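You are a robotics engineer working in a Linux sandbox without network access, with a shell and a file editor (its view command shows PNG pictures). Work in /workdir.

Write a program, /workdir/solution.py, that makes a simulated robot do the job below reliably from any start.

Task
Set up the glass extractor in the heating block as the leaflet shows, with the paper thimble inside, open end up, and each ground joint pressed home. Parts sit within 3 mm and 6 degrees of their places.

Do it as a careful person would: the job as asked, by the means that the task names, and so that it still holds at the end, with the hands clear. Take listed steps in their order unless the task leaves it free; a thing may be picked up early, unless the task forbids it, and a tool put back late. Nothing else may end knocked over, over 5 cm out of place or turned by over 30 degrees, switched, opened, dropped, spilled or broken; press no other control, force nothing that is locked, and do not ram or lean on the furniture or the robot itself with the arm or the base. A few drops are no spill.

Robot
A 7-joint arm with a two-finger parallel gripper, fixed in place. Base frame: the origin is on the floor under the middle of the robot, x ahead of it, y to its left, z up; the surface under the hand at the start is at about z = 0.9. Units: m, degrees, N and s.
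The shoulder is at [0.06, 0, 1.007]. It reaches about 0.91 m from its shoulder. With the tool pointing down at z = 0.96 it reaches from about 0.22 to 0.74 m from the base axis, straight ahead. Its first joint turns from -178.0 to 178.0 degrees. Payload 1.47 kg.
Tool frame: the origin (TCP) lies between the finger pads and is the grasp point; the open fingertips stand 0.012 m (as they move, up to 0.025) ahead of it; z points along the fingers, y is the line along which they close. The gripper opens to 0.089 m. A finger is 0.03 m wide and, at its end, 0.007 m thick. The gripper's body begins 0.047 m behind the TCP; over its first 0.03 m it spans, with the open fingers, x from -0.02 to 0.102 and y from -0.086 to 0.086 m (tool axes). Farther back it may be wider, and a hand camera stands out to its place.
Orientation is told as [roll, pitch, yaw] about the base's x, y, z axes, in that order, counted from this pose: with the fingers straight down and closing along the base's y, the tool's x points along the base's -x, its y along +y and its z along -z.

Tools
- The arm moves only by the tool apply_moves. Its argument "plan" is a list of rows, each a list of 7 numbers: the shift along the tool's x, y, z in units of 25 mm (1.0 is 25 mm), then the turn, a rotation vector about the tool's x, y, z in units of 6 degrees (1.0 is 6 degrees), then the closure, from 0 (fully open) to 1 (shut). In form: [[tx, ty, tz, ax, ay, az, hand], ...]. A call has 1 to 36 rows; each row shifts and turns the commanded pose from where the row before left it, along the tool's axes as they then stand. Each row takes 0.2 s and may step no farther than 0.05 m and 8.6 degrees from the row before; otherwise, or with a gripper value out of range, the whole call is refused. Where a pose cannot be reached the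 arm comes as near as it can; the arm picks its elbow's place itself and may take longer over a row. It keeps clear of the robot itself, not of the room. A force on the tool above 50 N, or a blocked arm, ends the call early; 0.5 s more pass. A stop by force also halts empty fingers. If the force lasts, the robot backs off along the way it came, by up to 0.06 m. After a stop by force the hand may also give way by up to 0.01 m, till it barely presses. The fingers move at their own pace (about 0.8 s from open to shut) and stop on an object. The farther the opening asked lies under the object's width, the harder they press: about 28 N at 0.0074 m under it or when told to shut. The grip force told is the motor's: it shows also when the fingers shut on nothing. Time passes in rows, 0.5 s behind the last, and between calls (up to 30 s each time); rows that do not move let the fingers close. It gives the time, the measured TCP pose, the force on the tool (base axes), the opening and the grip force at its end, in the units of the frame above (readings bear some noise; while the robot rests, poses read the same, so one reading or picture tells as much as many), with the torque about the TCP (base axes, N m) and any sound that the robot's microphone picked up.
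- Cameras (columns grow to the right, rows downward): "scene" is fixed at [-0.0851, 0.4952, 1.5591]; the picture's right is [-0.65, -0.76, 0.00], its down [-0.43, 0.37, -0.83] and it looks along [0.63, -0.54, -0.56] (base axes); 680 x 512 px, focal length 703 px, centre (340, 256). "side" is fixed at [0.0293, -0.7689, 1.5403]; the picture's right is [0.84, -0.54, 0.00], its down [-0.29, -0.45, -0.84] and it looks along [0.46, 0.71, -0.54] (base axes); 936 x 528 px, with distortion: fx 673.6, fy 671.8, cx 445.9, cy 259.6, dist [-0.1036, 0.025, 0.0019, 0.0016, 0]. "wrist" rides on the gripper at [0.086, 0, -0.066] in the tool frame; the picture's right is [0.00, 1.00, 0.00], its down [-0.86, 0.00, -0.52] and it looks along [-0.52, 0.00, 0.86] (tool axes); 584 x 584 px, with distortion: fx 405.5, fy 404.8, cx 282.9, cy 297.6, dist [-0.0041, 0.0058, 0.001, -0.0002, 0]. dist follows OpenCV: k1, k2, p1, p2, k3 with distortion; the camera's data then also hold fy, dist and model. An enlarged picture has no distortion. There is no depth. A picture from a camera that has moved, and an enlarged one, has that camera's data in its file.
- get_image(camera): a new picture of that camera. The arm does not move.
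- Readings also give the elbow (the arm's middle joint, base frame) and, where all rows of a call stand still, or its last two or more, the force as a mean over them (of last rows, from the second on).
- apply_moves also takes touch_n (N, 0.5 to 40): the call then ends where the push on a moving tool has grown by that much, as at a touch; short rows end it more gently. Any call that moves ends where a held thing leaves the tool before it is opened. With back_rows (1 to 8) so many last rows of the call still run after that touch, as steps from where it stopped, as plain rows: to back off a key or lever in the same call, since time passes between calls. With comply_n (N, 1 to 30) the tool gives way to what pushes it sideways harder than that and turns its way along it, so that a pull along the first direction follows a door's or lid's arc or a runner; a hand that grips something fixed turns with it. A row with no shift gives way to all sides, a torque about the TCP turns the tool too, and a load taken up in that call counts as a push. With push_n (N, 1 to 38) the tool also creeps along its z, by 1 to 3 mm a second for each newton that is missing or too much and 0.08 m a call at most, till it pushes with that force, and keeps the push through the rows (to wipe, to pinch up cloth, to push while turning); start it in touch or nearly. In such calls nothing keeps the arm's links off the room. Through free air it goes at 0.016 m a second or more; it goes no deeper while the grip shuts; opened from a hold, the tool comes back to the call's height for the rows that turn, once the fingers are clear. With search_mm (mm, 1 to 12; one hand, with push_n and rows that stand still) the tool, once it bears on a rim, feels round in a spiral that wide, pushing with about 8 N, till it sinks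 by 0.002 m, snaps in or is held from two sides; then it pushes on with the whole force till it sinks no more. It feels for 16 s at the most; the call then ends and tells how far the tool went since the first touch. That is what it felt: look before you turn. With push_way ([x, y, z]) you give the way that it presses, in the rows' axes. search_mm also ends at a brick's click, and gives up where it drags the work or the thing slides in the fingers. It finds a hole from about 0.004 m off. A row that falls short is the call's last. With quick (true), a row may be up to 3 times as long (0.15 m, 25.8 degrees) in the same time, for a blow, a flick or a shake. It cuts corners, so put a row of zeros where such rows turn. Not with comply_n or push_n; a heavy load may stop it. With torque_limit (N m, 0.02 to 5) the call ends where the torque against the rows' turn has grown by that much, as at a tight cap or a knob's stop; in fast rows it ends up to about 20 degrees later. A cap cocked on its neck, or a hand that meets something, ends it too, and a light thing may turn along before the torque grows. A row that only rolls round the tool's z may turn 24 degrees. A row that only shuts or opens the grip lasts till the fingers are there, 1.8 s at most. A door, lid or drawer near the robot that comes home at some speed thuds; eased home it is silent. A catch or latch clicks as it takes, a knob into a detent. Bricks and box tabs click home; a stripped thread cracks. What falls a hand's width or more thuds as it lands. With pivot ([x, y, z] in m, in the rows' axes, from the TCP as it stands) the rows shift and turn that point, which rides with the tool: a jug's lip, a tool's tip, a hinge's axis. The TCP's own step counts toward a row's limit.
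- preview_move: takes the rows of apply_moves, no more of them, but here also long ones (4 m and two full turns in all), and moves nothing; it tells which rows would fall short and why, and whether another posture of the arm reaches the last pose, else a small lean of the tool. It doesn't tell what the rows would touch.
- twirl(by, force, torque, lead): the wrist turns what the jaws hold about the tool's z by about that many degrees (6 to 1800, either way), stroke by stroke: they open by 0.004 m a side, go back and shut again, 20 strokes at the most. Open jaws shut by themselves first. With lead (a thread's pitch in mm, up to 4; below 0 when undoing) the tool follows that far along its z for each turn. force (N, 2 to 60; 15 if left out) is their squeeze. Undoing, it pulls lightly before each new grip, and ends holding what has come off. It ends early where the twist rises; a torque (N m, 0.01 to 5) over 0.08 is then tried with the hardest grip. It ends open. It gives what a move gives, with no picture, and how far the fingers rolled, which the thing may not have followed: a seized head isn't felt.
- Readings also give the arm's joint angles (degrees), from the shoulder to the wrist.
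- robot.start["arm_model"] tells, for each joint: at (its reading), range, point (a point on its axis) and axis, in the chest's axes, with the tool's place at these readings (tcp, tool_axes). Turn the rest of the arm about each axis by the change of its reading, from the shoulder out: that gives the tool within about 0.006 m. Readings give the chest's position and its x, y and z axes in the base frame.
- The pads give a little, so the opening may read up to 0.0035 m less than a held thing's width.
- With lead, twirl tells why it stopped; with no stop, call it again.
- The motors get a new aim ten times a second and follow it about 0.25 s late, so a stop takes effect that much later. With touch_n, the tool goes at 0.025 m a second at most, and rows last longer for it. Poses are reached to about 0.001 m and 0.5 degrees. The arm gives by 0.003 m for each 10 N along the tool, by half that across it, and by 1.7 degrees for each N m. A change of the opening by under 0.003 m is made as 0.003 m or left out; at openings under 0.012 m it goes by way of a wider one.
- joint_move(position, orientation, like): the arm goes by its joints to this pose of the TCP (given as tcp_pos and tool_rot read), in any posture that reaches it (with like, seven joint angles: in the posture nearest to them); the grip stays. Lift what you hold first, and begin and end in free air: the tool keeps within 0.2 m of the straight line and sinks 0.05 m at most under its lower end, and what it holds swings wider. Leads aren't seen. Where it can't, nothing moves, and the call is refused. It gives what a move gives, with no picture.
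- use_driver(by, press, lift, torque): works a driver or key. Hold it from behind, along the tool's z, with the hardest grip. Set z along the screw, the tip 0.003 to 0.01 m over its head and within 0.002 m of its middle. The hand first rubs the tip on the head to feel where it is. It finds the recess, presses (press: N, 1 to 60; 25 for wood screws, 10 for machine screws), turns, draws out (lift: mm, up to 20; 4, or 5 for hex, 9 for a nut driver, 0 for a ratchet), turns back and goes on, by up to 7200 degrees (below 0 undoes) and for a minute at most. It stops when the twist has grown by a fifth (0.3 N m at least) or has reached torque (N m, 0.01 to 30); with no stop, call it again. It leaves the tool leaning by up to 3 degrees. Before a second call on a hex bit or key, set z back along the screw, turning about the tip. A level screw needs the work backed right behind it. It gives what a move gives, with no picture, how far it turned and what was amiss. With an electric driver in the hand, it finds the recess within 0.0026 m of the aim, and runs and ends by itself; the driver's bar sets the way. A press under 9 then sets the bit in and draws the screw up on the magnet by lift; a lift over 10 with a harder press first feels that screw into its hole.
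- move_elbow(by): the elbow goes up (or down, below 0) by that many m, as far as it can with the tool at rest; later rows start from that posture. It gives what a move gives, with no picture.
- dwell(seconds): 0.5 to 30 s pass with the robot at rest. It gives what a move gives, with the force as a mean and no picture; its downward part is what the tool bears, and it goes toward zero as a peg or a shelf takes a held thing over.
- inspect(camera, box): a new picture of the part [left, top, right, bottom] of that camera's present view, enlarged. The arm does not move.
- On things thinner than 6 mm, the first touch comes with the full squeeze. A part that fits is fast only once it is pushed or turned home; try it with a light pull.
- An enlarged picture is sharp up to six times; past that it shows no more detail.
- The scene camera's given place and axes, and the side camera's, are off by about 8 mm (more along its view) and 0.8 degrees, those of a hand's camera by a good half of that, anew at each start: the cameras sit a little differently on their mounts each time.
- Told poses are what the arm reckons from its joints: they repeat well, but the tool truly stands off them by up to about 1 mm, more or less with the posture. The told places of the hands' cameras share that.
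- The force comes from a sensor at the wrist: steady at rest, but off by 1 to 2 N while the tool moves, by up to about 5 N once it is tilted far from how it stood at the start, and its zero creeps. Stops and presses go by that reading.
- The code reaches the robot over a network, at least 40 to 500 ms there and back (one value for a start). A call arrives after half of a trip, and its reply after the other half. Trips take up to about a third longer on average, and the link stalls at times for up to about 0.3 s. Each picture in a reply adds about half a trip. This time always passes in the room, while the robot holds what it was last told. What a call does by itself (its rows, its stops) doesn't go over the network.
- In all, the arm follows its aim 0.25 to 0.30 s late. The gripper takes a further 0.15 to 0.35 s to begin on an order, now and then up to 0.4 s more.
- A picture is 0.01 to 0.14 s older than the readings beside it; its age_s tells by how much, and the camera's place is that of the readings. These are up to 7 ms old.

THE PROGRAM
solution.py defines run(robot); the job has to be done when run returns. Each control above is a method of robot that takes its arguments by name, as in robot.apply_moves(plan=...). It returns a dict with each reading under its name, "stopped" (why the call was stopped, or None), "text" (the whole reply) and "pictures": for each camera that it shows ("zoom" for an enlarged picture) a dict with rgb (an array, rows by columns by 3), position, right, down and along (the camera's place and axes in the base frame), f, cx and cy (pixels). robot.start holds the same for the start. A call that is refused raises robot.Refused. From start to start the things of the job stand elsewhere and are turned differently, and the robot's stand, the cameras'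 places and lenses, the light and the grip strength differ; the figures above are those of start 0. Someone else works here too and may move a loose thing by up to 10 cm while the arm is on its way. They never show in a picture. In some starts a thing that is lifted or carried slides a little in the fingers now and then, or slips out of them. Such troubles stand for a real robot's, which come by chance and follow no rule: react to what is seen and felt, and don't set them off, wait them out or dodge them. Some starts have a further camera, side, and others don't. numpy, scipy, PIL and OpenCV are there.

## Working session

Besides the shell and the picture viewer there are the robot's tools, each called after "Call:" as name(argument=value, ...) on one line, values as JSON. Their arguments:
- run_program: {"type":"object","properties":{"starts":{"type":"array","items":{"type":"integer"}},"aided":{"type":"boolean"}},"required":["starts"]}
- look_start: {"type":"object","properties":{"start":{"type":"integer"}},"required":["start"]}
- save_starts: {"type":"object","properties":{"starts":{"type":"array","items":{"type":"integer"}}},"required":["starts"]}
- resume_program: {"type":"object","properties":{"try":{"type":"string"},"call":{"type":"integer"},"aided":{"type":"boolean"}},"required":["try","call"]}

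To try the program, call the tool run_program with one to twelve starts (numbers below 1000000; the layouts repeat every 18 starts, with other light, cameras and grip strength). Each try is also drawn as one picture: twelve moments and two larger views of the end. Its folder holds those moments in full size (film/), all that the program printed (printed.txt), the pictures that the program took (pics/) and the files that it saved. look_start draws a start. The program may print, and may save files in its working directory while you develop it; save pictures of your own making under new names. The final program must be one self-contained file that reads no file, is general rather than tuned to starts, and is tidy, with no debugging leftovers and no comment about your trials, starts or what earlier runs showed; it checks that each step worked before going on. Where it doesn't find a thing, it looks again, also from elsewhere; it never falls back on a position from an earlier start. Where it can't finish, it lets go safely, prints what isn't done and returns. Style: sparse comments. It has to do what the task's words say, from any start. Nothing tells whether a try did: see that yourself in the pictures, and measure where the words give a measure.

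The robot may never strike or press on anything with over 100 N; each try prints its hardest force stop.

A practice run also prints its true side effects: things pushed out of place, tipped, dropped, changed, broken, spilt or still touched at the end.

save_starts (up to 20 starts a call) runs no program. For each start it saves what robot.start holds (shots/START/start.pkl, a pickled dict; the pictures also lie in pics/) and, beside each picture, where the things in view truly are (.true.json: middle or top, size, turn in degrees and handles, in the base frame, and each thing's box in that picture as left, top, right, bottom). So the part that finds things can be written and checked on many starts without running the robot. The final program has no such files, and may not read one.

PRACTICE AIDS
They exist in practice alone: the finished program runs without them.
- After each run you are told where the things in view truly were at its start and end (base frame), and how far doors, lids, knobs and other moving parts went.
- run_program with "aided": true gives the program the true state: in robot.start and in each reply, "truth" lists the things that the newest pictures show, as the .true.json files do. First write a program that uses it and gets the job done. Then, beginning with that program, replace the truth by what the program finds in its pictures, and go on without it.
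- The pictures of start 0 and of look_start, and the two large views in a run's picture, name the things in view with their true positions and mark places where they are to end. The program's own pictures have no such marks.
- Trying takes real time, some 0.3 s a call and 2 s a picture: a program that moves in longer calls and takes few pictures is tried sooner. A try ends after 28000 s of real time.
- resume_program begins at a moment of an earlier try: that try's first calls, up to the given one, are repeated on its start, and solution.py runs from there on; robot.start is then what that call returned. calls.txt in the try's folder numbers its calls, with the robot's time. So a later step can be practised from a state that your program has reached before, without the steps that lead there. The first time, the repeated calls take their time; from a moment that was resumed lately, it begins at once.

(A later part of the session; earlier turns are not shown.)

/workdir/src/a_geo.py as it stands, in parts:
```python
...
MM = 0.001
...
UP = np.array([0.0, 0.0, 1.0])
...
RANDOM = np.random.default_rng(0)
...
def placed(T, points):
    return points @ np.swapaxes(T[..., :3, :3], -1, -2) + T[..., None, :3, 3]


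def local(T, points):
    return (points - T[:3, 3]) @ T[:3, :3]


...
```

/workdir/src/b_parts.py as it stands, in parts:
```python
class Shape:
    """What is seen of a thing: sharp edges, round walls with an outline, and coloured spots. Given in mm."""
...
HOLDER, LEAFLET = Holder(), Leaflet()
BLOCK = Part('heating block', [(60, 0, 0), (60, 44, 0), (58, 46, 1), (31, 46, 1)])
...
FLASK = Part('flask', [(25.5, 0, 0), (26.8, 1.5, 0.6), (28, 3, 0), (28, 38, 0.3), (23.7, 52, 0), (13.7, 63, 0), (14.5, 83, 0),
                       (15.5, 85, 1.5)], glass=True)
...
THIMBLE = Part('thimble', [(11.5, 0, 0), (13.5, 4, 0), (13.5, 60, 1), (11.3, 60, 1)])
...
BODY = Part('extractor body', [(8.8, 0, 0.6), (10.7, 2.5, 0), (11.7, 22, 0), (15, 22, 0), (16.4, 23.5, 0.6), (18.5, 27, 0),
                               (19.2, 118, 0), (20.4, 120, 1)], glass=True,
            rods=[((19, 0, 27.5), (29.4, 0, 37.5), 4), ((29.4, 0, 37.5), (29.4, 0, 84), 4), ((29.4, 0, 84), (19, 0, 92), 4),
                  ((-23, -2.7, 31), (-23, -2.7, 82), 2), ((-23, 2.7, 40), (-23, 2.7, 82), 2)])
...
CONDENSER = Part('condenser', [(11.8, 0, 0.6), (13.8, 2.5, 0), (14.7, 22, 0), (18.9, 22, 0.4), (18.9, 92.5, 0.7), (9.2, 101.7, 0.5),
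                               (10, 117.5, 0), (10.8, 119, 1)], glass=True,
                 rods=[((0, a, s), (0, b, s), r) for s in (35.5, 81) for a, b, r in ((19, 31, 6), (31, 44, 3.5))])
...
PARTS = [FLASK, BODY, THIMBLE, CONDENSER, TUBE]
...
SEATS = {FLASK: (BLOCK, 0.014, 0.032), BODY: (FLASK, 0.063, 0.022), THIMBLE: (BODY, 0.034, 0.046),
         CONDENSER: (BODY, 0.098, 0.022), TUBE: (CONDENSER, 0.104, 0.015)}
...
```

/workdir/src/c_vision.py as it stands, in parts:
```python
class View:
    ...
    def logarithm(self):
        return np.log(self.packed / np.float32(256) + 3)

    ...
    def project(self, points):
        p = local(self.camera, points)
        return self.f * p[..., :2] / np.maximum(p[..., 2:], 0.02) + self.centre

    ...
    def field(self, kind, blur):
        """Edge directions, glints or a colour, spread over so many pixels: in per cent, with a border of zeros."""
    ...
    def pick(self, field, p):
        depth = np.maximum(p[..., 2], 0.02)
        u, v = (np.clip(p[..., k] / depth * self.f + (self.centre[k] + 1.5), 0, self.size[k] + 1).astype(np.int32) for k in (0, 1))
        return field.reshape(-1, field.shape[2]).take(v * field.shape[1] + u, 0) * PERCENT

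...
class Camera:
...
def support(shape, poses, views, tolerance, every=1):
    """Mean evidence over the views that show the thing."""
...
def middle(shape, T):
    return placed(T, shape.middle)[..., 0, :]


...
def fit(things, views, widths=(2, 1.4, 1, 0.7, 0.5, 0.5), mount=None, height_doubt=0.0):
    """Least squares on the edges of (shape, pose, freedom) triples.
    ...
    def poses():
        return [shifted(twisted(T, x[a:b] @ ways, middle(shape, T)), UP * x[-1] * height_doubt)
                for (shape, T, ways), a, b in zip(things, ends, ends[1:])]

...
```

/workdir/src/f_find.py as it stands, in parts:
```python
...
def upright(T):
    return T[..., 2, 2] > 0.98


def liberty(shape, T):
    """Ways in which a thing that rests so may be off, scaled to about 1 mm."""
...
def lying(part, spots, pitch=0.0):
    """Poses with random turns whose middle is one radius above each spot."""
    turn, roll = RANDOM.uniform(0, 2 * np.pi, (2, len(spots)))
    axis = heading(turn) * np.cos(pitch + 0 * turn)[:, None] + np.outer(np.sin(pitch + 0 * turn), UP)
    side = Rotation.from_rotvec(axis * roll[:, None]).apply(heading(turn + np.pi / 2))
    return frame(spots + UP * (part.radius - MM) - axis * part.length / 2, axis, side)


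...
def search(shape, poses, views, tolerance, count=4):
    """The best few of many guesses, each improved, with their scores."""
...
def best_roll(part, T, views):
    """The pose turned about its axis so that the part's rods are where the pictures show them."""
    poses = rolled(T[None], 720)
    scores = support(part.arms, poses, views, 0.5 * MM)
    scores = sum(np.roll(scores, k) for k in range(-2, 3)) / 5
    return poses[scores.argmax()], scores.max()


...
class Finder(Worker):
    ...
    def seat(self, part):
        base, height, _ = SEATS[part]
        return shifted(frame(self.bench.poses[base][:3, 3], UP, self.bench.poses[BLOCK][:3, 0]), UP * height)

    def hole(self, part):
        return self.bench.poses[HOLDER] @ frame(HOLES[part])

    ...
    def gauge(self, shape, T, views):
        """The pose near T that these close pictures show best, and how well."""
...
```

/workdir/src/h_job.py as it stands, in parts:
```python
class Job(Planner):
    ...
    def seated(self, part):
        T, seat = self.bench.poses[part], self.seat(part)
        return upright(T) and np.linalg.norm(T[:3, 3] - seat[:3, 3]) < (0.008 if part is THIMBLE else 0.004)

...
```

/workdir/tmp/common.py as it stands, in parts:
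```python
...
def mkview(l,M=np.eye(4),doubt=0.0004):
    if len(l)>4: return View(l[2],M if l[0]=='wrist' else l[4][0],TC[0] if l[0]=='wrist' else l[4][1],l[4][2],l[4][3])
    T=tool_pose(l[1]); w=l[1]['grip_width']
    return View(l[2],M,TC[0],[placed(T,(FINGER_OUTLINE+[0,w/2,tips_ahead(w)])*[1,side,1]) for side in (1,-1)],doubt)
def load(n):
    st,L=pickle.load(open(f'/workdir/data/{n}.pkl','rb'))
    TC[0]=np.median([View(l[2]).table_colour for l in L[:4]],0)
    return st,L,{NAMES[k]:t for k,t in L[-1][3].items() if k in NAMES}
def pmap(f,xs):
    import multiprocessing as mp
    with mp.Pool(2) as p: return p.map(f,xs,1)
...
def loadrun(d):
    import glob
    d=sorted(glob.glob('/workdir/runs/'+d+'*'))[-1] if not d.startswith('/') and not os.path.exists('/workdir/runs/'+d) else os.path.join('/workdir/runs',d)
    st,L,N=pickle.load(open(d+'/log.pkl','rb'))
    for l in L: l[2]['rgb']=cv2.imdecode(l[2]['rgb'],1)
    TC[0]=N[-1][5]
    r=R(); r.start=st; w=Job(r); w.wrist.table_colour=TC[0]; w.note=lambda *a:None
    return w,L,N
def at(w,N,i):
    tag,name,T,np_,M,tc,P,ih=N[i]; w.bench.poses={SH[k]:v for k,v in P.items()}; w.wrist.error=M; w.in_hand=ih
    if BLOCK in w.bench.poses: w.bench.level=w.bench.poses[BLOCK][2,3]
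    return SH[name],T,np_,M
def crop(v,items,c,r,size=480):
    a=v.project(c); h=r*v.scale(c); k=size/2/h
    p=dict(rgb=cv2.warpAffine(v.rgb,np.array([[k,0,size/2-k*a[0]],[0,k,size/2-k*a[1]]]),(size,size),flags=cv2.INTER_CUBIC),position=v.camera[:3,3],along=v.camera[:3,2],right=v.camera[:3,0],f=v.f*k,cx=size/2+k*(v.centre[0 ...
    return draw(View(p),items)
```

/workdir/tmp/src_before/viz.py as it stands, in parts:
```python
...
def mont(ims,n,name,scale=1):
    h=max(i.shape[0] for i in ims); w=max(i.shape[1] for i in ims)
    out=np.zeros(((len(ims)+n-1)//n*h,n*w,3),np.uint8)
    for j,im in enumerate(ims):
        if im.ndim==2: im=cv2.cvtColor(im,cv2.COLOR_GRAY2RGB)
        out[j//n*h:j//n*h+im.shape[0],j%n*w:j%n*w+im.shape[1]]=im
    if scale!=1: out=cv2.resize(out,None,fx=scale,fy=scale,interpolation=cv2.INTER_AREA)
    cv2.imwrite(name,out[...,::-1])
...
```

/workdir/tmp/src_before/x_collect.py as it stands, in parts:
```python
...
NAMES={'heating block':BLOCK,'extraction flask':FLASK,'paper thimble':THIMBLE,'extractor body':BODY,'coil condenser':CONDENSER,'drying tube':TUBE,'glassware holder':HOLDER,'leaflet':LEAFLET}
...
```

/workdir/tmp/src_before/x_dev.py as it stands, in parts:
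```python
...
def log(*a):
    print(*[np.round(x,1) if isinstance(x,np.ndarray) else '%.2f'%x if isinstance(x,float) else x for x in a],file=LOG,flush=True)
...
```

View /workdir/tmp/a.png

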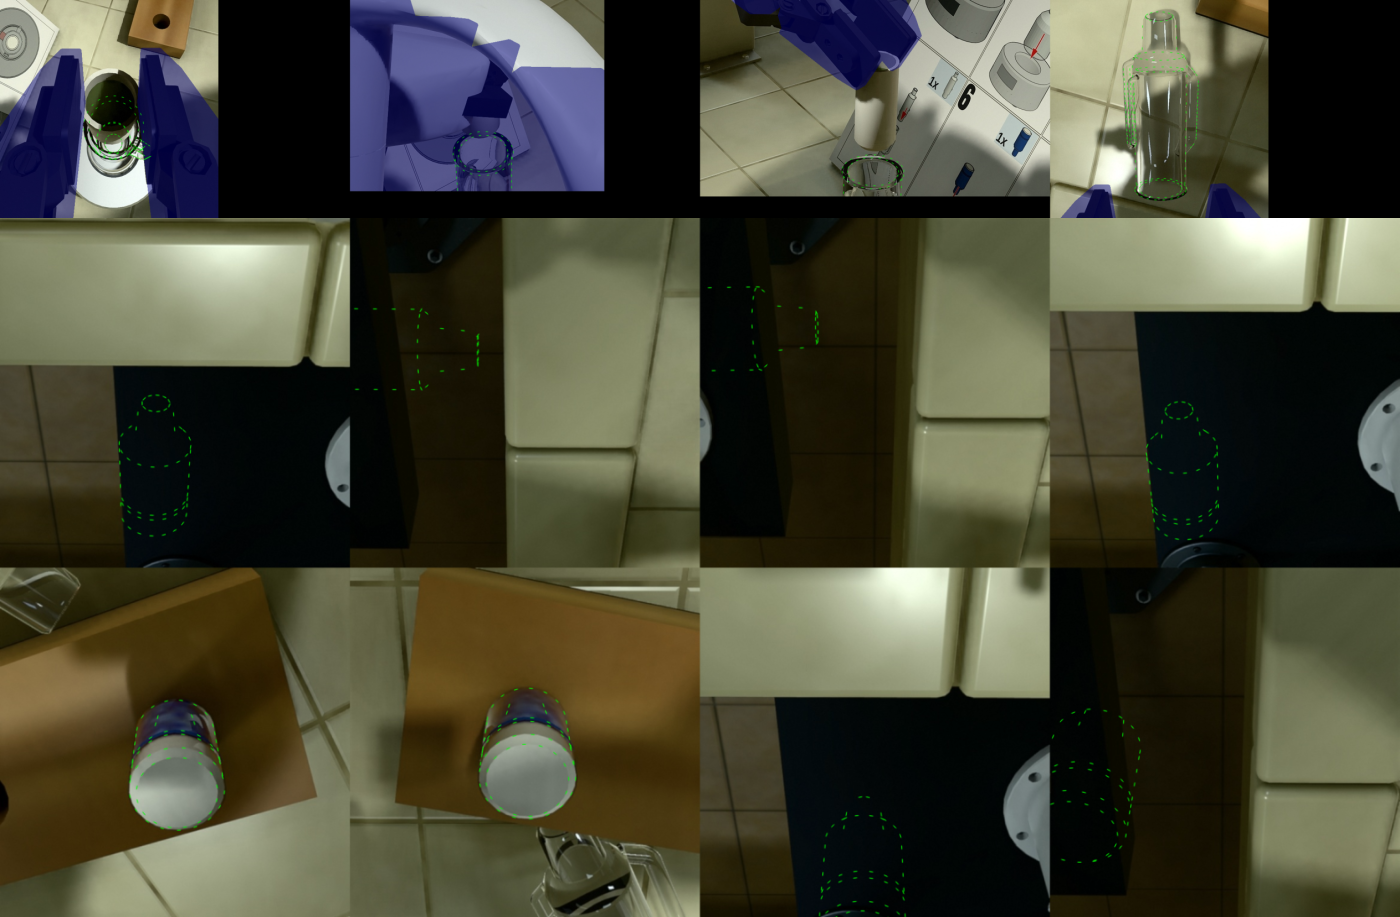

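```bash
cd /workdir && ls runs | tr '\n' ' '; cat > tmp/t42.py <<'E'
# confirm-score statistics straight from the logs
import glob,re,numpy as np,collections
D=collections.defaultdict(list)
for f in sorted(glob.glob('/workdir/runs/02[4-9]*/log.txt')+glob.glob('/workdir/runs/0[3-9]*/log.txt')):
    for l in open(f):
        p=l.split()
        if len(p)>5 and p[3] in('confirm','hover','base'):
            e=re.search(r'e\[(.*?)\]',l)
            if not e: continue
            e=np.abs([float(x) for x in e[1].split()]).max(); t=re.search(r'tilt (\S+)/',l)
            D[p[3],p[4],'false' if e>15 else 'lie' if float(t[1])>20 else 'up'].append(float(p[-1]))
for k in sorted(D): print(k,len(D[k]),np.round(np.percentile(D[k],[0,10,50,90,100]),2))
E
python3 tmp/t42.py
```

```text
002_start0 003_start0 004_start0 005_start0 006_start0 007_start8 008_start8 009_start26 009_start8 010_start26 011_start26 012_start0 012_start3 013_start1 013_start10 013_start11 013_start12 013_start13 013_start2 013_start4 013_start5 013_start6 013_start7 013_start8 013_start9 014_start14 014_start15 014_start16 014_start17 015_start16 015_start5 015_start6 015_start8 016_start10 016_start13 016_start15 016_start17 016_start2 016_start3 016_start4 016_start5 016_start6 017_start1 018_start1 019_start1 019_start2 020_start0 020_start2 020_start3 020_start6 021_start0 021_start1 021_start2 021_start3 021_start4 021_start5 022_start10 022_start2 022_start3 022_start7 022_start8 022_start9 023_start11 023_start12 023_start13 023_start14 023_start15 023_start16 023_start17 023_start6 024_start11 024_start12 024_start15 024_start16 024_start18 024_start6 ('base', 'body', 'up') 6 [0.16 0.35 0.58 0.62 0.62]
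('confirm', 'block', 'up') 6 [0.49 0.49 0.55 0.57 0.57]
('confirm', 'body', 'false') 8 [0.03 0.06 0.12 0.2  0.22]
('confirm', 'body', 'lie') 14 [0.22 0.33 0.44 0.49 0.55]
('confirm', 'body', 'up') 19 [0.49 0.49 0.63 0.7  0.74]
('confirm', 'condenser', 'false') 1 [0.08 0.08 0.08 0.08 0.08]
('confirm', 'condenser', 'lie') 18 [0.52 0.61 0.74 0.82 0.85]
('confirm', 'condenser', 'up') 18 [0.69 0.74 0.83 0.92 0.94]
('confirm', 'flask', 'false') 2 [0.05 0.05 0.06 0.06 0.06]
('confirm', 'flask', 'up') 14 [0.44 0.45 0.5  0.51 0.51]
('confirm', 'holder', 'up') 12 [0.79 0.8  1.02 1.12 1.13]
('confirm', 'thimble', 'up') 18 [0.51 0.54 0.7  0.74 0.76]
('confirm', 'tube', 'false') 10 [0.04 0.06 0.18 0.21 0.24]
('confirm', 'tube', 'up') 18 [0.38 0.42 0.5  0.59 0.61]
('hover', 'body', 'lie') 7 [0.23 0.28 0.46 0.58 0.63]
('hover', 'body', 'up') 9 [0.49 0.52 0.57 0.59 0.63]
('hover', 'condenser', 'lie') 11 [0.65 0.66 0.74 0.84 0.84]
('hover', 'condenser', 'up') 12 [0.2  0.41 0.55 0.75 0.8 ]
('hover', 'flask', 'up') 6 [0.44 0.44 0.45 0.47 0.47]
('hover', 'thimble', 'up') 6 [0.49 0.54 0.63 0.67 0.68]
('hover', 'tube', 'up') 6 [0.27 0.28 0.31 0.33 0.33]
```

```bash
cd /workdir && cat > tmp/t43.py <<'E'
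# true / false body fits with per-component evidence
exec(open('tmp/common.py').read())
import glob
def cen(s,T): return placed(T,np.array([{BODY:[0.004,0,0.06],CONDENSER:[0,0.0125,0.0595]}.get(s,s.middle[0])]))[0]
def comp(sel_e,sel_w,spots=()):
    s=Shape('c',60,True); s.edges=BODY.edges[sel_e]; s.walls=BODY.walls[sel_w].copy(); s.walls[:,10]=np.abs(s.walls[:,10]); s.skin=BODY.skin; s.spots=list(spots); return s
ez=BODY.edges[:,2]*1000; er=np.hypot(*BODY.edges[:,:2].T)*1000; wz=BODY.walls[:,2]*1000; ww=BODY.walls[:,10]; ne=np.zeros(len(ez),bool); nw=np.zeros(len(wz),bool)
C={'foot':comp(ez<1,nw),'r23':comp(abs(ez-23.5)<.1,nw),'r32':comp(abs(ez-31.8)<.1,nw),'topo':comp((ez>119)&(er>19),nw),'topi':comp((ez>119)&(er<19),nw),
   'cone':comp(ne,(ww>0)&(wz<22)),'wall':comp(ne,(ww>0)&(wz>22)),'negl':comp(ne,(ww<0)&(wz<50)),'negh':comp(ne,(ww<0)&(wz>50))}
def one(run):
    w,L,N=loadrun(os.path.dirname(run)); out=[]
    for i,x in enumerate(N):
        if x[0]!='confirm': continue
        s,T,n,M=at(w,N,i); t=L[n-1][3].get('extractor body')
        if t is None or T[2,3]>0.96 : continue
        k=min(2,n-N[i-1][3]); d=np.linalg.norm(middle(s,T)-t['centre'])
        if s is BODY and d<0.015:
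            if t['tilt']<5: continue
            kind='true'
        elif d>0.07 and k==2 and (s is BODY or RANDOM.uniform()<0.5):
            kind='false'
            if s is not BODY: c=middle(s,T)*[1,1,0]+UP*w.bench.level; T=lying(BODY,c[None])[0]
        else: continue
        V=[mkview(l,M) for l in L[n-k:n]]
        T2,sc=w.gauge(BODY,T,V)
        if kind=='false' and np.linalg.norm(cen(BODY,T2)-t['centre'])<0.07: continue
        A=fit([(BODY,T2,3*liberty(BODY,T2))],V,(0.5,)).views
        f=[support(c,T2[None],A,0.5*MM)[0] for c in C.values()]+[support(BODY.arms,T2[None],A,0.5*MM)[0]]
        per=[support(BODY,T2[None],[v],0.5*MM)[0] for v in A]
        out.append((kind,os.path.basename(os.path.dirname(run)),i,s.name,sc,f,per,T2))
    return out
A=sum(pmap(one,sorted(glob.glob('/workdir/runs/02[1234]*/log.pkl'))),[])
pickle.dump((list(C)+['arms'],A),open('tmp/t43.pkl','wb'))
E
time timeout 570 python3 tmp/t43.py; python3 - <<'E'
import pickle,numpy as np
np.set_printoptions(precision=2,suppress=True,linewidth=170)
names,A=pickle.load(open('/workdir/tmp/t43.pkl','rb'))
print(names)
for kind in('true','false'):
    B=[a for a in A if a[0]==kind]; F=np.array([[a[4],min(a[6])]+a[5] for a in B]); print(kind,len(B))
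    for p in (0,10,50,90,100): print(p,np.percentile(F,p,axis=0))
for a in sorted([a for a in A if a[0]=='false'],key=lambda a:-a[4])[:6]+sorted([a for a in A if a[0]=='true'],key=lambda a:a[4])[:5]: print(a[:4],round(a[4],2),np.array(a[5]),np.array(a[6]))
E
```

```text
['foot', 'r23', 'r32', 'topo', 'topi', 'cone', 'wall', 'negl', 'negh', 'arms']
true 48
0 [ 0.29  0.25 -0.36 -0.18 -0.09  0.14 -0.18  0.14  0.43 -0.28 -0.31  0.42]
10 [ 0.33  0.29 -0.21 -0.08  0.    0.24 -0.04  0.24  0.47 -0.25 -0.28  0.47]
50 [ 0.45  0.38  0.11  0.07  0.09  0.44  0.28  0.37  0.54 -0.18 -0.2   0.57]
90 [ 0.52  0.46  0.27  0.15  0.21  0.5   0.37  0.52  0.58 -0.1  -0.16  0.72]
100 [ 0.62  0.62  0.4   0.2   0.35  0.55  0.44  0.64  0.6  -0.03 -0.12  0.78]
false 150
0 [-0.17 -0.22 -0.37 -0.28 -0.43 -0.22 -0.24 -0.38 -0.3  -0.49 -0.56 -0.14]
10 [-0.08 -0.14 -0.22 -0.18 -0.31 -0.13 -0.12 -0.3  -0.21 -0.31 -0.28 -0.08]
50 [ 0.09  0.02 -0.09 -0.11 -0.16  0.03  0.05 -0.17 -0.1  -0.21 -0.18  0.01]
90 [ 0.32  0.28  0.2   0.03 -0.    0.31  0.37  0.11  0.38  0.    0.    0.19]
100 [0.48 0.45 0.45 0.27 0.1  0.65 0.63 0.44 0.5  0.   0.07 0.31]
('false', '024_start18', 58, 'condenser') 0.48 [ 0.2  -0.08 -0.1   0.02  0.11  0.07  0.5  -0.3  -0.17  0.23] [0.5  0.45]
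('false', '021_start0', 39, 'condenser') 0.43 [ 0.24 -0.06 -0.08 -0.03  0.09  0.04  0.44 -0.28 -0.19  0.2 ] [0.48 0.4 ]
('false', '022_start10', 54, 'condenser') 0.41 [ 0.07  0.27 -0.02 -0.05 -0.01  0.21  0.35 -0.19 -0.32  0.23] [0.47 0.36]
('false', '023_start14', 88, 'condenser') 0.41 [ 0.29 -0.1  -0.1  -0.03  0.12  0.14  0.4  -0.22 -0.2   0.15] [0.43 0.38]
('false', '022_start8', 50, 'condenser') 0.41 [ 0.15  0.2  -0.07 -0.07  0.06  0.11  0.48 -0.1  -0.27  0.3 ] [0.47 0.37]
('false', '024_start15', 70, 'condenser') 0.39 [ 0.11 -0.04  0.01 -0.17 -0.06  0.2   0.42 -0.27 -0.24  0.19] [0.39 0.38]
('true', '022_start10', 10, 'extractor body') 0.29 [-0.3   0.07  0.06  0.24  0.01  0.36  0.48 -0.05 -0.18  0.42] [0.25 0.31]
('true', '022_start8', 10, 'extractor body') 0.32 [ 0.05 -0.02 -0.03  0.14 -0.18  0.48  0.5  -0.08 -0.25  0.52] [0.29 0.33]
('true', '024_start6', 28, 'extractor body') 0.32 [-0.25 -0.08  0.08  0.24  0.07  0.38  0.54 -0.2  -0.19  0.57] [0.37 0.29]
('true', '024_start6', 12, 'extractor body') 0.32 [-0.16  0.    0.16  0.23 -0.01  0.32  0.43 -0.17 -0.17  0.46] [0.31 0.35]
('true', '024_start6', 40, 'extractor body') 0.33 [-0.27 -0.09  0.05  0.24  0.08  0.41  0.54 -0.22 -0.17  0.57] [0.36 0.28]
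real	3m12.089s
user	5m52.787s
sys	0m3.605s
```

```bash
cd /workdir && cat > tmp/t44.py <<'E'
# arms bonus for true poses; false scores of parts at seats / holes where they are not
exec(open('tmp/common.py').read())
import glob
def one(run):
    w,L,N=loadrun(os.path.dirname(run)); out=[]
    for i,x in enumerate(N):
        if x[0]!='confirm': continue
        s,T,n,M=at(w,N,i); tr=L[n-1][3]; t=tr.get([k for k,v in NAMES.items() if v is s][0])
        if t is None or np.linalg.norm(middle(s,T)-t['centre'])>0.02: continue
        k=min(4 if upright(T) and s.rods else 2,n-N[i-1][3]); V=None
        def views(): return [mkview(l,M) for l in L[n-k:n]]
        if s.rods:
            V=views(); f=fit([(s,T,3*liberty(s,T))],V,(0.7,0.5)); out.append((s.name,'lie' if not upright(T) else 'stack' if T[2,3]>0.95 else 'hole',f.scores[0],best_roll(s,f.poses[0],f.views)[1]))
        tests=[]
        if s is HOLDER: tests=[(p,w.hole(p),V) for p in (BODY,CONDENSER)]
        if s is BLOCK: tests=[(FLASK,w.seat(FLASK),None)]
        if s in (FLASK,BODY,CONDENSER) and w.seated(s):
            tests=[(p,w.seat(p),None) for p in PARTS if SEATS[p][0] is s]
        for p,P,_ in tests:
            tp=tr.get([k for k,v in NAMES.items() if v is p][0])
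            if tp and np.linalg.norm(middle(p,P)-tp['centre'])<0.05: continue
            V=V or views(); U=V[-1:] if p is THIMBLE else V
            T2,sc=w.gauge(p,P,U)
            out.append((p.name,'FALSE on '+s.name+(' near' if np.linalg.norm(middle(p,T2)-middle(p,P))<0.005 else ' off'),sc,best_roll(p,T2,U)[1] if p.rods else 0))
    return out
A=sum(pmap(one,sorted(glob.glob('/workdir/runs/02[234]*/log.pkl'))),[])
for key in sorted({a[:2] for a in A}):
    v=np.array([a[2:] for a in A if a[:2]==key]); print(key,len(v),'score',np.percentile(v[:,0],[0,10,50,100]),'arms',np.percentile(v[:,1],[0,10,50,100]))
E
time timeout 570 python3 tmp/t44.py
```

```text
('condenser', 'FALSE on extractor body near') 2 score [-0.18 -0.17 -0.15 -0.11] arms [-0.2  -0.18 -0.12 -0.04]
('condenser', 'FALSE on extractor body off') 18 score [-0.22 -0.2  -0.12  0.12] arms [-0.47 -0.36 -0.11  0.12]
('condenser', 'FALSE on holder off') 25 score [-0.16 -0.1  -0.06  0.06] arms [-0.12 -0.04 -0.02  0.12]
('condenser', 'hole') 15 score [0.63 0.63 0.74 0.86] arms [0.63 0.67 0.72 0.87]
('condenser', 'lie') 39 score [0.53 0.59 0.73 0.91] arms [0.24 0.34 0.49 0.74]
('condenser', 'stack') 26 score [0.57 0.62 0.74 0.88] arms [0.44 0.59 0.73 0.96]
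('drying tube', 'FALSE on condenser near') 11 score [-0.24 -0.17 -0.11  0.07] arms [0. 0. 0. 0.]
('drying tube', 'FALSE on condenser off') 15 score [-0.2  -0.15 -0.1  -0.01] arms [0. 0. 0. 0.]
('extractor body', 'FALSE on flask off') 21 score [0.01 0.03 0.06 0.16] arms [-0.09  0.02  0.25  0.36]
('extractor body', 'FALSE on holder off') 23 score [0.03 0.09 0.14 0.19] arms [-0.11 -0.08 -0.01  0.13]
('extractor body', 'hole') 17 score [0.49 0.54 0.62 0.75] arms [0.27 0.3  0.43 0.5 ]
('extractor body', 'lie') 37 score [0.21 0.32 0.45 0.55] arms [0.35 0.46 0.57 0.79]
('extractor body', 'stack') 20 score [0.49 0.5  0.6  0.7 ] arms [0.2  0.25 0.3  0.43]
('thimble', 'FALSE on extractor body near') 13 score [0.03 0.08 0.12 0.27] arms [0. 0. 0. 0.]
('thimble', 'FALSE on extractor body off') 3 score [-0.    0.    0.02  0.07] arms [0. 0. 0. 0.]
real	2m27.523s
user	4m38.709s
sys	0m10.120s
```

```bash
cd /workdir && sed -i "s#sorted(glob.glob('/workdir/runs/02\[4-9\]\*/log.txt')+glob.glob('/workdir/runs/0\[3-9\]\*/log.txt'))#[f for f in sorted(glob.glob('/workdir/runs/*/log.txt')) if f.split('/')[3][:3]>=__import__('sys').argv[1]]#" tmp/t42.py && python3 tmp/t42.py 019 | grep -E "thimble|tube|flask|block|holder|base"; grep -hE "confirm (thimble|tube)" runs/0{19,2}*/log.txt | awk '$NF<0.42' | sed 's/  */ /g' | cut -c1-100 | head -30
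```

```text
('base', 'body', 'up') 15 [0.16 0.43 0.58 0.62 0.64]
('confirm', 'block', 'up') 27 [0.4  0.47 0.55 0.68 0.7 ]
('confirm', 'flask', 'false') 115 [-0.12 -0.01  0.03  0.07  0.15]
('confirm', 'flask', 'up') 69 [0.05 0.37 0.44 0.49 0.51]
('confirm', 'holder', 'up') 52 [0.79 0.87 1.   1.09 1.19]
('confirm', 'thimble', 'false') 16 [-0.09 -0.03  0.06  0.12  0.13]
('confirm', 'thimble', 'up') 87 [0.   0.13 0.58 0.73 0.77]
('confirm', 'tube', 'false') 52 [-0.1  -0.06  0.06  0.19  0.24]
('confirm', 'tube', 'up') 85 [0.   0.28 0.39 0.56 0.62]
('hover', 'flask', 'up') 28 [0.37 0.39 0.42 0.46 0.48]
('hover', 'thimble', 'up') 25 [0.32 0.43 0.6  0.68 0.69]
('hover', 'tube', 'up') 25 [0.17 0.21 0.31 0.46 0.55]
37 t302 p68 confirm thimble e[-1.3 4.5 0. ] tilt 0.0/0 0.28
9 t96 p26 confirm tube e[-44. 428.6 -35.8] tilt 92.0/0 0.11
11 t133 p44 confirm tube e[ 9.1 305.8 -31.4] tilt 117.5/0 0.10
13 t140 p46 confirm tube e[ 82.5 -34. -30.7] tilt 74.4/0 0.23
13 t116 p30 confirm tube e[0.7 0.2 0.3] tilt 0.0/0 0.37
58 t612 p119 confirm thimble e[ 2. 2.1 -0.2] tilt 0.0/0 0.19
60 t649 p137 confirm thimble e[ 0.3 0.6 -0.2] tilt 0.0/0 0.19
65 t664 p139 confirm thimble e[ 0.6 2.9 -0.2] tilt 0.0/0 0.09
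67 t676 p141 confirm thimble e[ -80.2 377.6 -137.4] tilt 100.6/0 0.09
69 t686 p143 confirm thimble e[ 79.9 450.4 -127.3] tilt 99.5/0 -0.03
71 t697 p145 confirm thimble e[-124.3 276.6 -123.6] tilt 103.1/0 0.13
13 t107 p30 confirm tube e[0.4 0.1 0.9] tilt 0.0/0 0.34
38 t338 p70 confirm thimble e[-2.3 -1.9 0.4] tilt 0.0/0 0.00
40 t374 p88 confirm thimble e[-2.5 -1.8 0.4] tilt 0.0/0 0.04
45 t388 p90 confirm thimble e[-2.4 -1.8 0.4] tilt 0.0/0 0.03
47 t402 p92 confirm thimble e[ 136.7 306.8 -128.1] tilt 91.7/0 0.07
49 t413 p94 confirm thimble e[ -98.5 298.1 -126.7] tilt 105.8/0 0.06
51 t423 p96 confirm thimble e[ 206.2 259.1 -121.5] tilt 112.7/0 0.02
53 t463 p118 confirm thimble e[-1.9 -1.3 0.4] tilt 0.0/0 0.00
55 t478 p120 confirm thimble e[-389.3 -324.3 -126.8] tilt 93.1/0 0.03
59 t506 p122 confirm thimble e[ -95.6 498.6 -134.2] tilt 93.9/0 0.09
61 t516 p124 confirm thimble e[ -96.4 459.8 -130.1] tilt 87.1/0 -0.03
63 t524 p126 confirm thimble e[ -32.8 448.8 -125.7] tilt 78.7/0 0.05
65 t541 p128 confirm thimble e[ -34.5 -676.8 -128.2] tilt 95.3/0 0.12
67 t574 p146 confirm thimble e[-2.5 -1.6 0.4] tilt 0.0/0 0.01
72 t592 p148 confirm thimble e[ 3.000e-01 3.647e+02 -1.279e+02] tilt 107.4/0 0.10
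74 t602 p150 confirm thimble e[ 47. 253. -130.3] tilt 91.7/0 -0.09
76 t610 p152 confirm thimble e[-0.4 -0.7 0.4] tilt 0.0/0 0.11
78 t621 p154 confirm thimble e[ 100.7 369.6 -134.1] tilt 89.0/0 0.07
13 t109 p34 confirm tube e[-0.3 -0.5 -0.3] tilt 0.0/0 0.33
```

```bash
cd /workdir && python3 tmp/t42.py 022 | grep -E "thimble|tube|flask|block|holder|base"; python3 tmp/t42.py 021 | grep -E "thimble"; grep -E "confirm (thimble|tube|flask)" runs/02[2-4]*/log.txt | awk '$NF<0.42 && $NF>0.2' | sed 's/  */ /g' | cut -c6-110 | head -30
```

```text
('base', 'body', 'up') 15 [0.16 0.43 0.58 0.62 0.64]
('confirm', 'block', 'up') 10 [0.49 0.49 0.57 0.69 0.7 ]
('confirm', 'flask', 'false') 5 [0.03 0.03 0.05 0.08 0.1 ]
('confirm', 'flask', 'up') 36 [0.4  0.44 0.46 0.5  0.51]
('confirm', 'holder', 'up') 25 [0.79 0.87 1.   1.12 1.17]
('confirm', 'thimble', 'up') 45 [0.29 0.5  0.63 0.72 0.76]
('confirm', 'tube', 'false') 10 [0.04 0.06 0.18 0.21 0.24]
('confirm', 'tube', 'up') 45 [0.35 0.39 0.49 0.58 0.62]
('hover', 'flask', 'up') 15 [0.39 0.39 0.42 0.47 0.48]
('hover', 'thimble', 'up') 15 [0.32 0.51 0.6  0.66 0.68]
('hover', 'tube', 'up') 15 [0.21 0.27 0.33 0.46 0.55]
('confirm', 'thimble', 'up') 62 [0.28 0.49 0.63 0.72 0.76]
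('hover', 'thimble', 'up') 20 [0.32 0.48 0.6  0.66 0.68]
022_start2/log.txt:13 t108 p30 confirm tube e[0.6 0.1 0.7] tilt 0.0/0 0.41
022_start2/log.txt:16 t129 p38 confirm flask e[0. 0. 0.7] tilt 0.0/0 0.40
022_start2/log.txt:33 t296 p64 confirm thimble e[0.3 0.3 0.2] tilt 0.0/0 0.38
022_start2/log.txt:39 t332 p69 confirm thimble e[-0. 0.1 0.2] tilt 0.0/0 0.29
022_start2/log.txt:51 t455 p89 confirm tube e[0.7 0.1 0.7] tilt 0.0/0 0.39
022_start8/log.txt:13 t105 p30 confirm tube e[-0.1 0.1 0.2] tilt 0.0/0 0.39
022_start8/log.txt:74 t582 p122 confirm tube e[-0.4 -0. 0.2] tilt 0.0/0 0.39
022_start9/log.txt:58 t503 p118 confirm tube e[-0.2 -0. 0.3] tilt 0.0/0 0.36
023_start14/log.txt:103 t810 p145 confirm tube e[-0.2 0.2 0.5] tilt 0.0/0 0.35
023_start17/log.txt:64 t733 p127 confirm tube e[-0.3 1. 0.5] tilt 0.0/0 0.36
023_start17/log.txt:69 t786 p133 confirm tube e[-0.7 1. -0.5] tilt 0.0/0 0.39
024_start11/log.txt:13 t116 p30 confirm tube e[ 0.6 -0.1 0.3] tilt 0.0/0 0.41
024_start11/log.txt:58 t534 p118 confirm tube e[ 0.9 -0. 0.3] tilt 0.0/0 0.38
024_start18/log.txt:13 t90 p30 confirm tube e[-304.9 558.6 -34.6] tilt 88.1/0 0.21
024_start18/log.txt:17 t122 p50 confirm tube e[-330.1 551.1 -35.3] tilt 89.2/0 0.24
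024_start18/log.txt:19 t133 p52 confirm tube e[-318.3 534.5 -20.8] tilt 0.0/0 0.21
024_start18/log.txt:25 t148 p58 confirm tube e[-309.6 560.1 -34.4] tilt 88.6/0 0.21
```

```bash
cd /workdir && cat > tmp/t45.py <<'E'
exec(open('tmp/common.py').read())
import glob
def one(run):
    w,L,N=loadrun(os.path.dirname(run)); out=[]
    for i,x in enumerate(N):
        if x[0]!='confirm': continue
        s,T,n,M=at(w,N,i); tr=L[n-1][3]
        if s is THIMBLE and T[2,3]>1: kind='true'; P=T
        elif s is BODY and FLASK in w.bench.poses and w.seated(s) and tr['paper thimble']['centre'][2]<1: kind='false'; P=w.seat(THIMBLE)
        else: continue
        v=mkview(L[n-1],M); T2,sc=w.gauge(THIMBLE,w.seat(THIMBLE),[v])
        c=placed(T2,np.array([[0,0,0.055]]))[0]
        g=v.pick(v.field('green',1),local(v.camera,c[None]).astype(np.float32))[0,0]
        u=np.round(v.project(c)).astype(int); patch=(v.logarithm()-v.table_colour)[u[1]-15:u[1]+15,u[0]-15:u[0]+15].mean((0,1))
        out.append((kind,os.path.basename(os.path.dirname(run)),sc,g,patch,crop(v,[(THIMBLE,T2)],c,0.03,260)))
    return out
A=sum(pmap(one,sorted(glob.glob('/workdir/runs/02[1234]*/log.pkl'))),[])
t=sorted([a for a in A if a[0]=='true'],key=lambda a:a[2]); f=sorted([a for a in A if a[0]=='false'],key=lambda a:-a[2])
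for a in t+f[:8]: print(a[:2],round(a[2],2),round(float(a[3]),2),np.r_[a[4][1],a[4][0]-a[4][1],a[4][2]-a[4][1]])
mont([a[5] for a in t[:5]+t[-1:]+f[:6]],6,'tmp/a.png',1)
E
time python3 tmp/t45.py
```

```text
('true', '021_start4') 0.27 0.04 [-0.4  -0.26 -0.37]
('true', '022_start2') 0.32 0.43 [-0.43 -0.23 -0.34]
('true', '022_start7') 0.46 1.0 [-0.68 -0.32 -0.47]
('true', '021_start0') 0.47 1.0 [-0.53 -0.24 -0.48]
('true', '021_start0') 0.5 1.0 [-1.68 -0.2  -1.4 ]
('true', '024_start6') 0.51 1.0 [-0.54 -0.25 -0.59]
('true', '021_start1') 0.52 1.0 [-0.51 -0.27 -0.64]
('true', '022_start8') 0.52 1.0 [-0.47 -0.23 -0.4 ]
('true', '024_start18') 0.52 1.0 [-0.67 -0.24 -0.81]
('true', '022_start9') 0.52 1.0 [-0.46 -0.25 -0.66]
('true', '022_start3') 0.53 1.0 [-0.48 -0.31 -0.55]
('true', '021_start3') 0.53 1.0 [-0.55 -0.34 -0.62]
('true', '021_start5') 0.54 1.0 [-0.51 -0.28 -0.57]
('true', '022_start10') 0.54 1.0 [-0.84 -0.24 -0.64]
('true', '024_start12') 0.54 1.0 [-0.55 -0.23 -0.47]
('true', '024_start15') 0.55 1.0 [-0.05 -0.23 -0.67]
('true', '024_start16') 0.55 1.0 [-0.15 -0.22 -0.58]
('true', '023_start17') 0.55 1.0 [-0.63 -0.28 -0.7 ]
('true', '024_start11') 0.55 1.0 [-0.5  -0.28 -0.78]
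('true', '023_start14') 0.55 1.0 [-0.73 -0.29 -0.68]
('true', '023_start13') 0.55 1.0 [-0.95 -0.35 -0.75]
('false', '024_start18') 0.26 0.0 [ 0.54 -0.05  0.22]
('false', '022_start3') 0.25 0.0 [ 0.65 -0.13  0.3 ]
('false', '021_start3') 0.24 0.0 [ 0.6  -0.15  0.29]
('false', '022_start10') 0.24 0.0 [ 0.32 -0.08  0.34]
('false', '024_start12') 0.23 0.0 [ 0.46 -0.08  0.26]
('false', '023_start17') 0.23 0.0 [ 0.56 -0.09  0.31]
('false', '022_start8') 0.21 0.0 [-0.18 -0.05  0.23]
('false', '021_start0') 0.14 0.0 [-0.51 -0.02  0.09]
real	0m9.023s
user	0m16.195s
sys	0m1.308s
```

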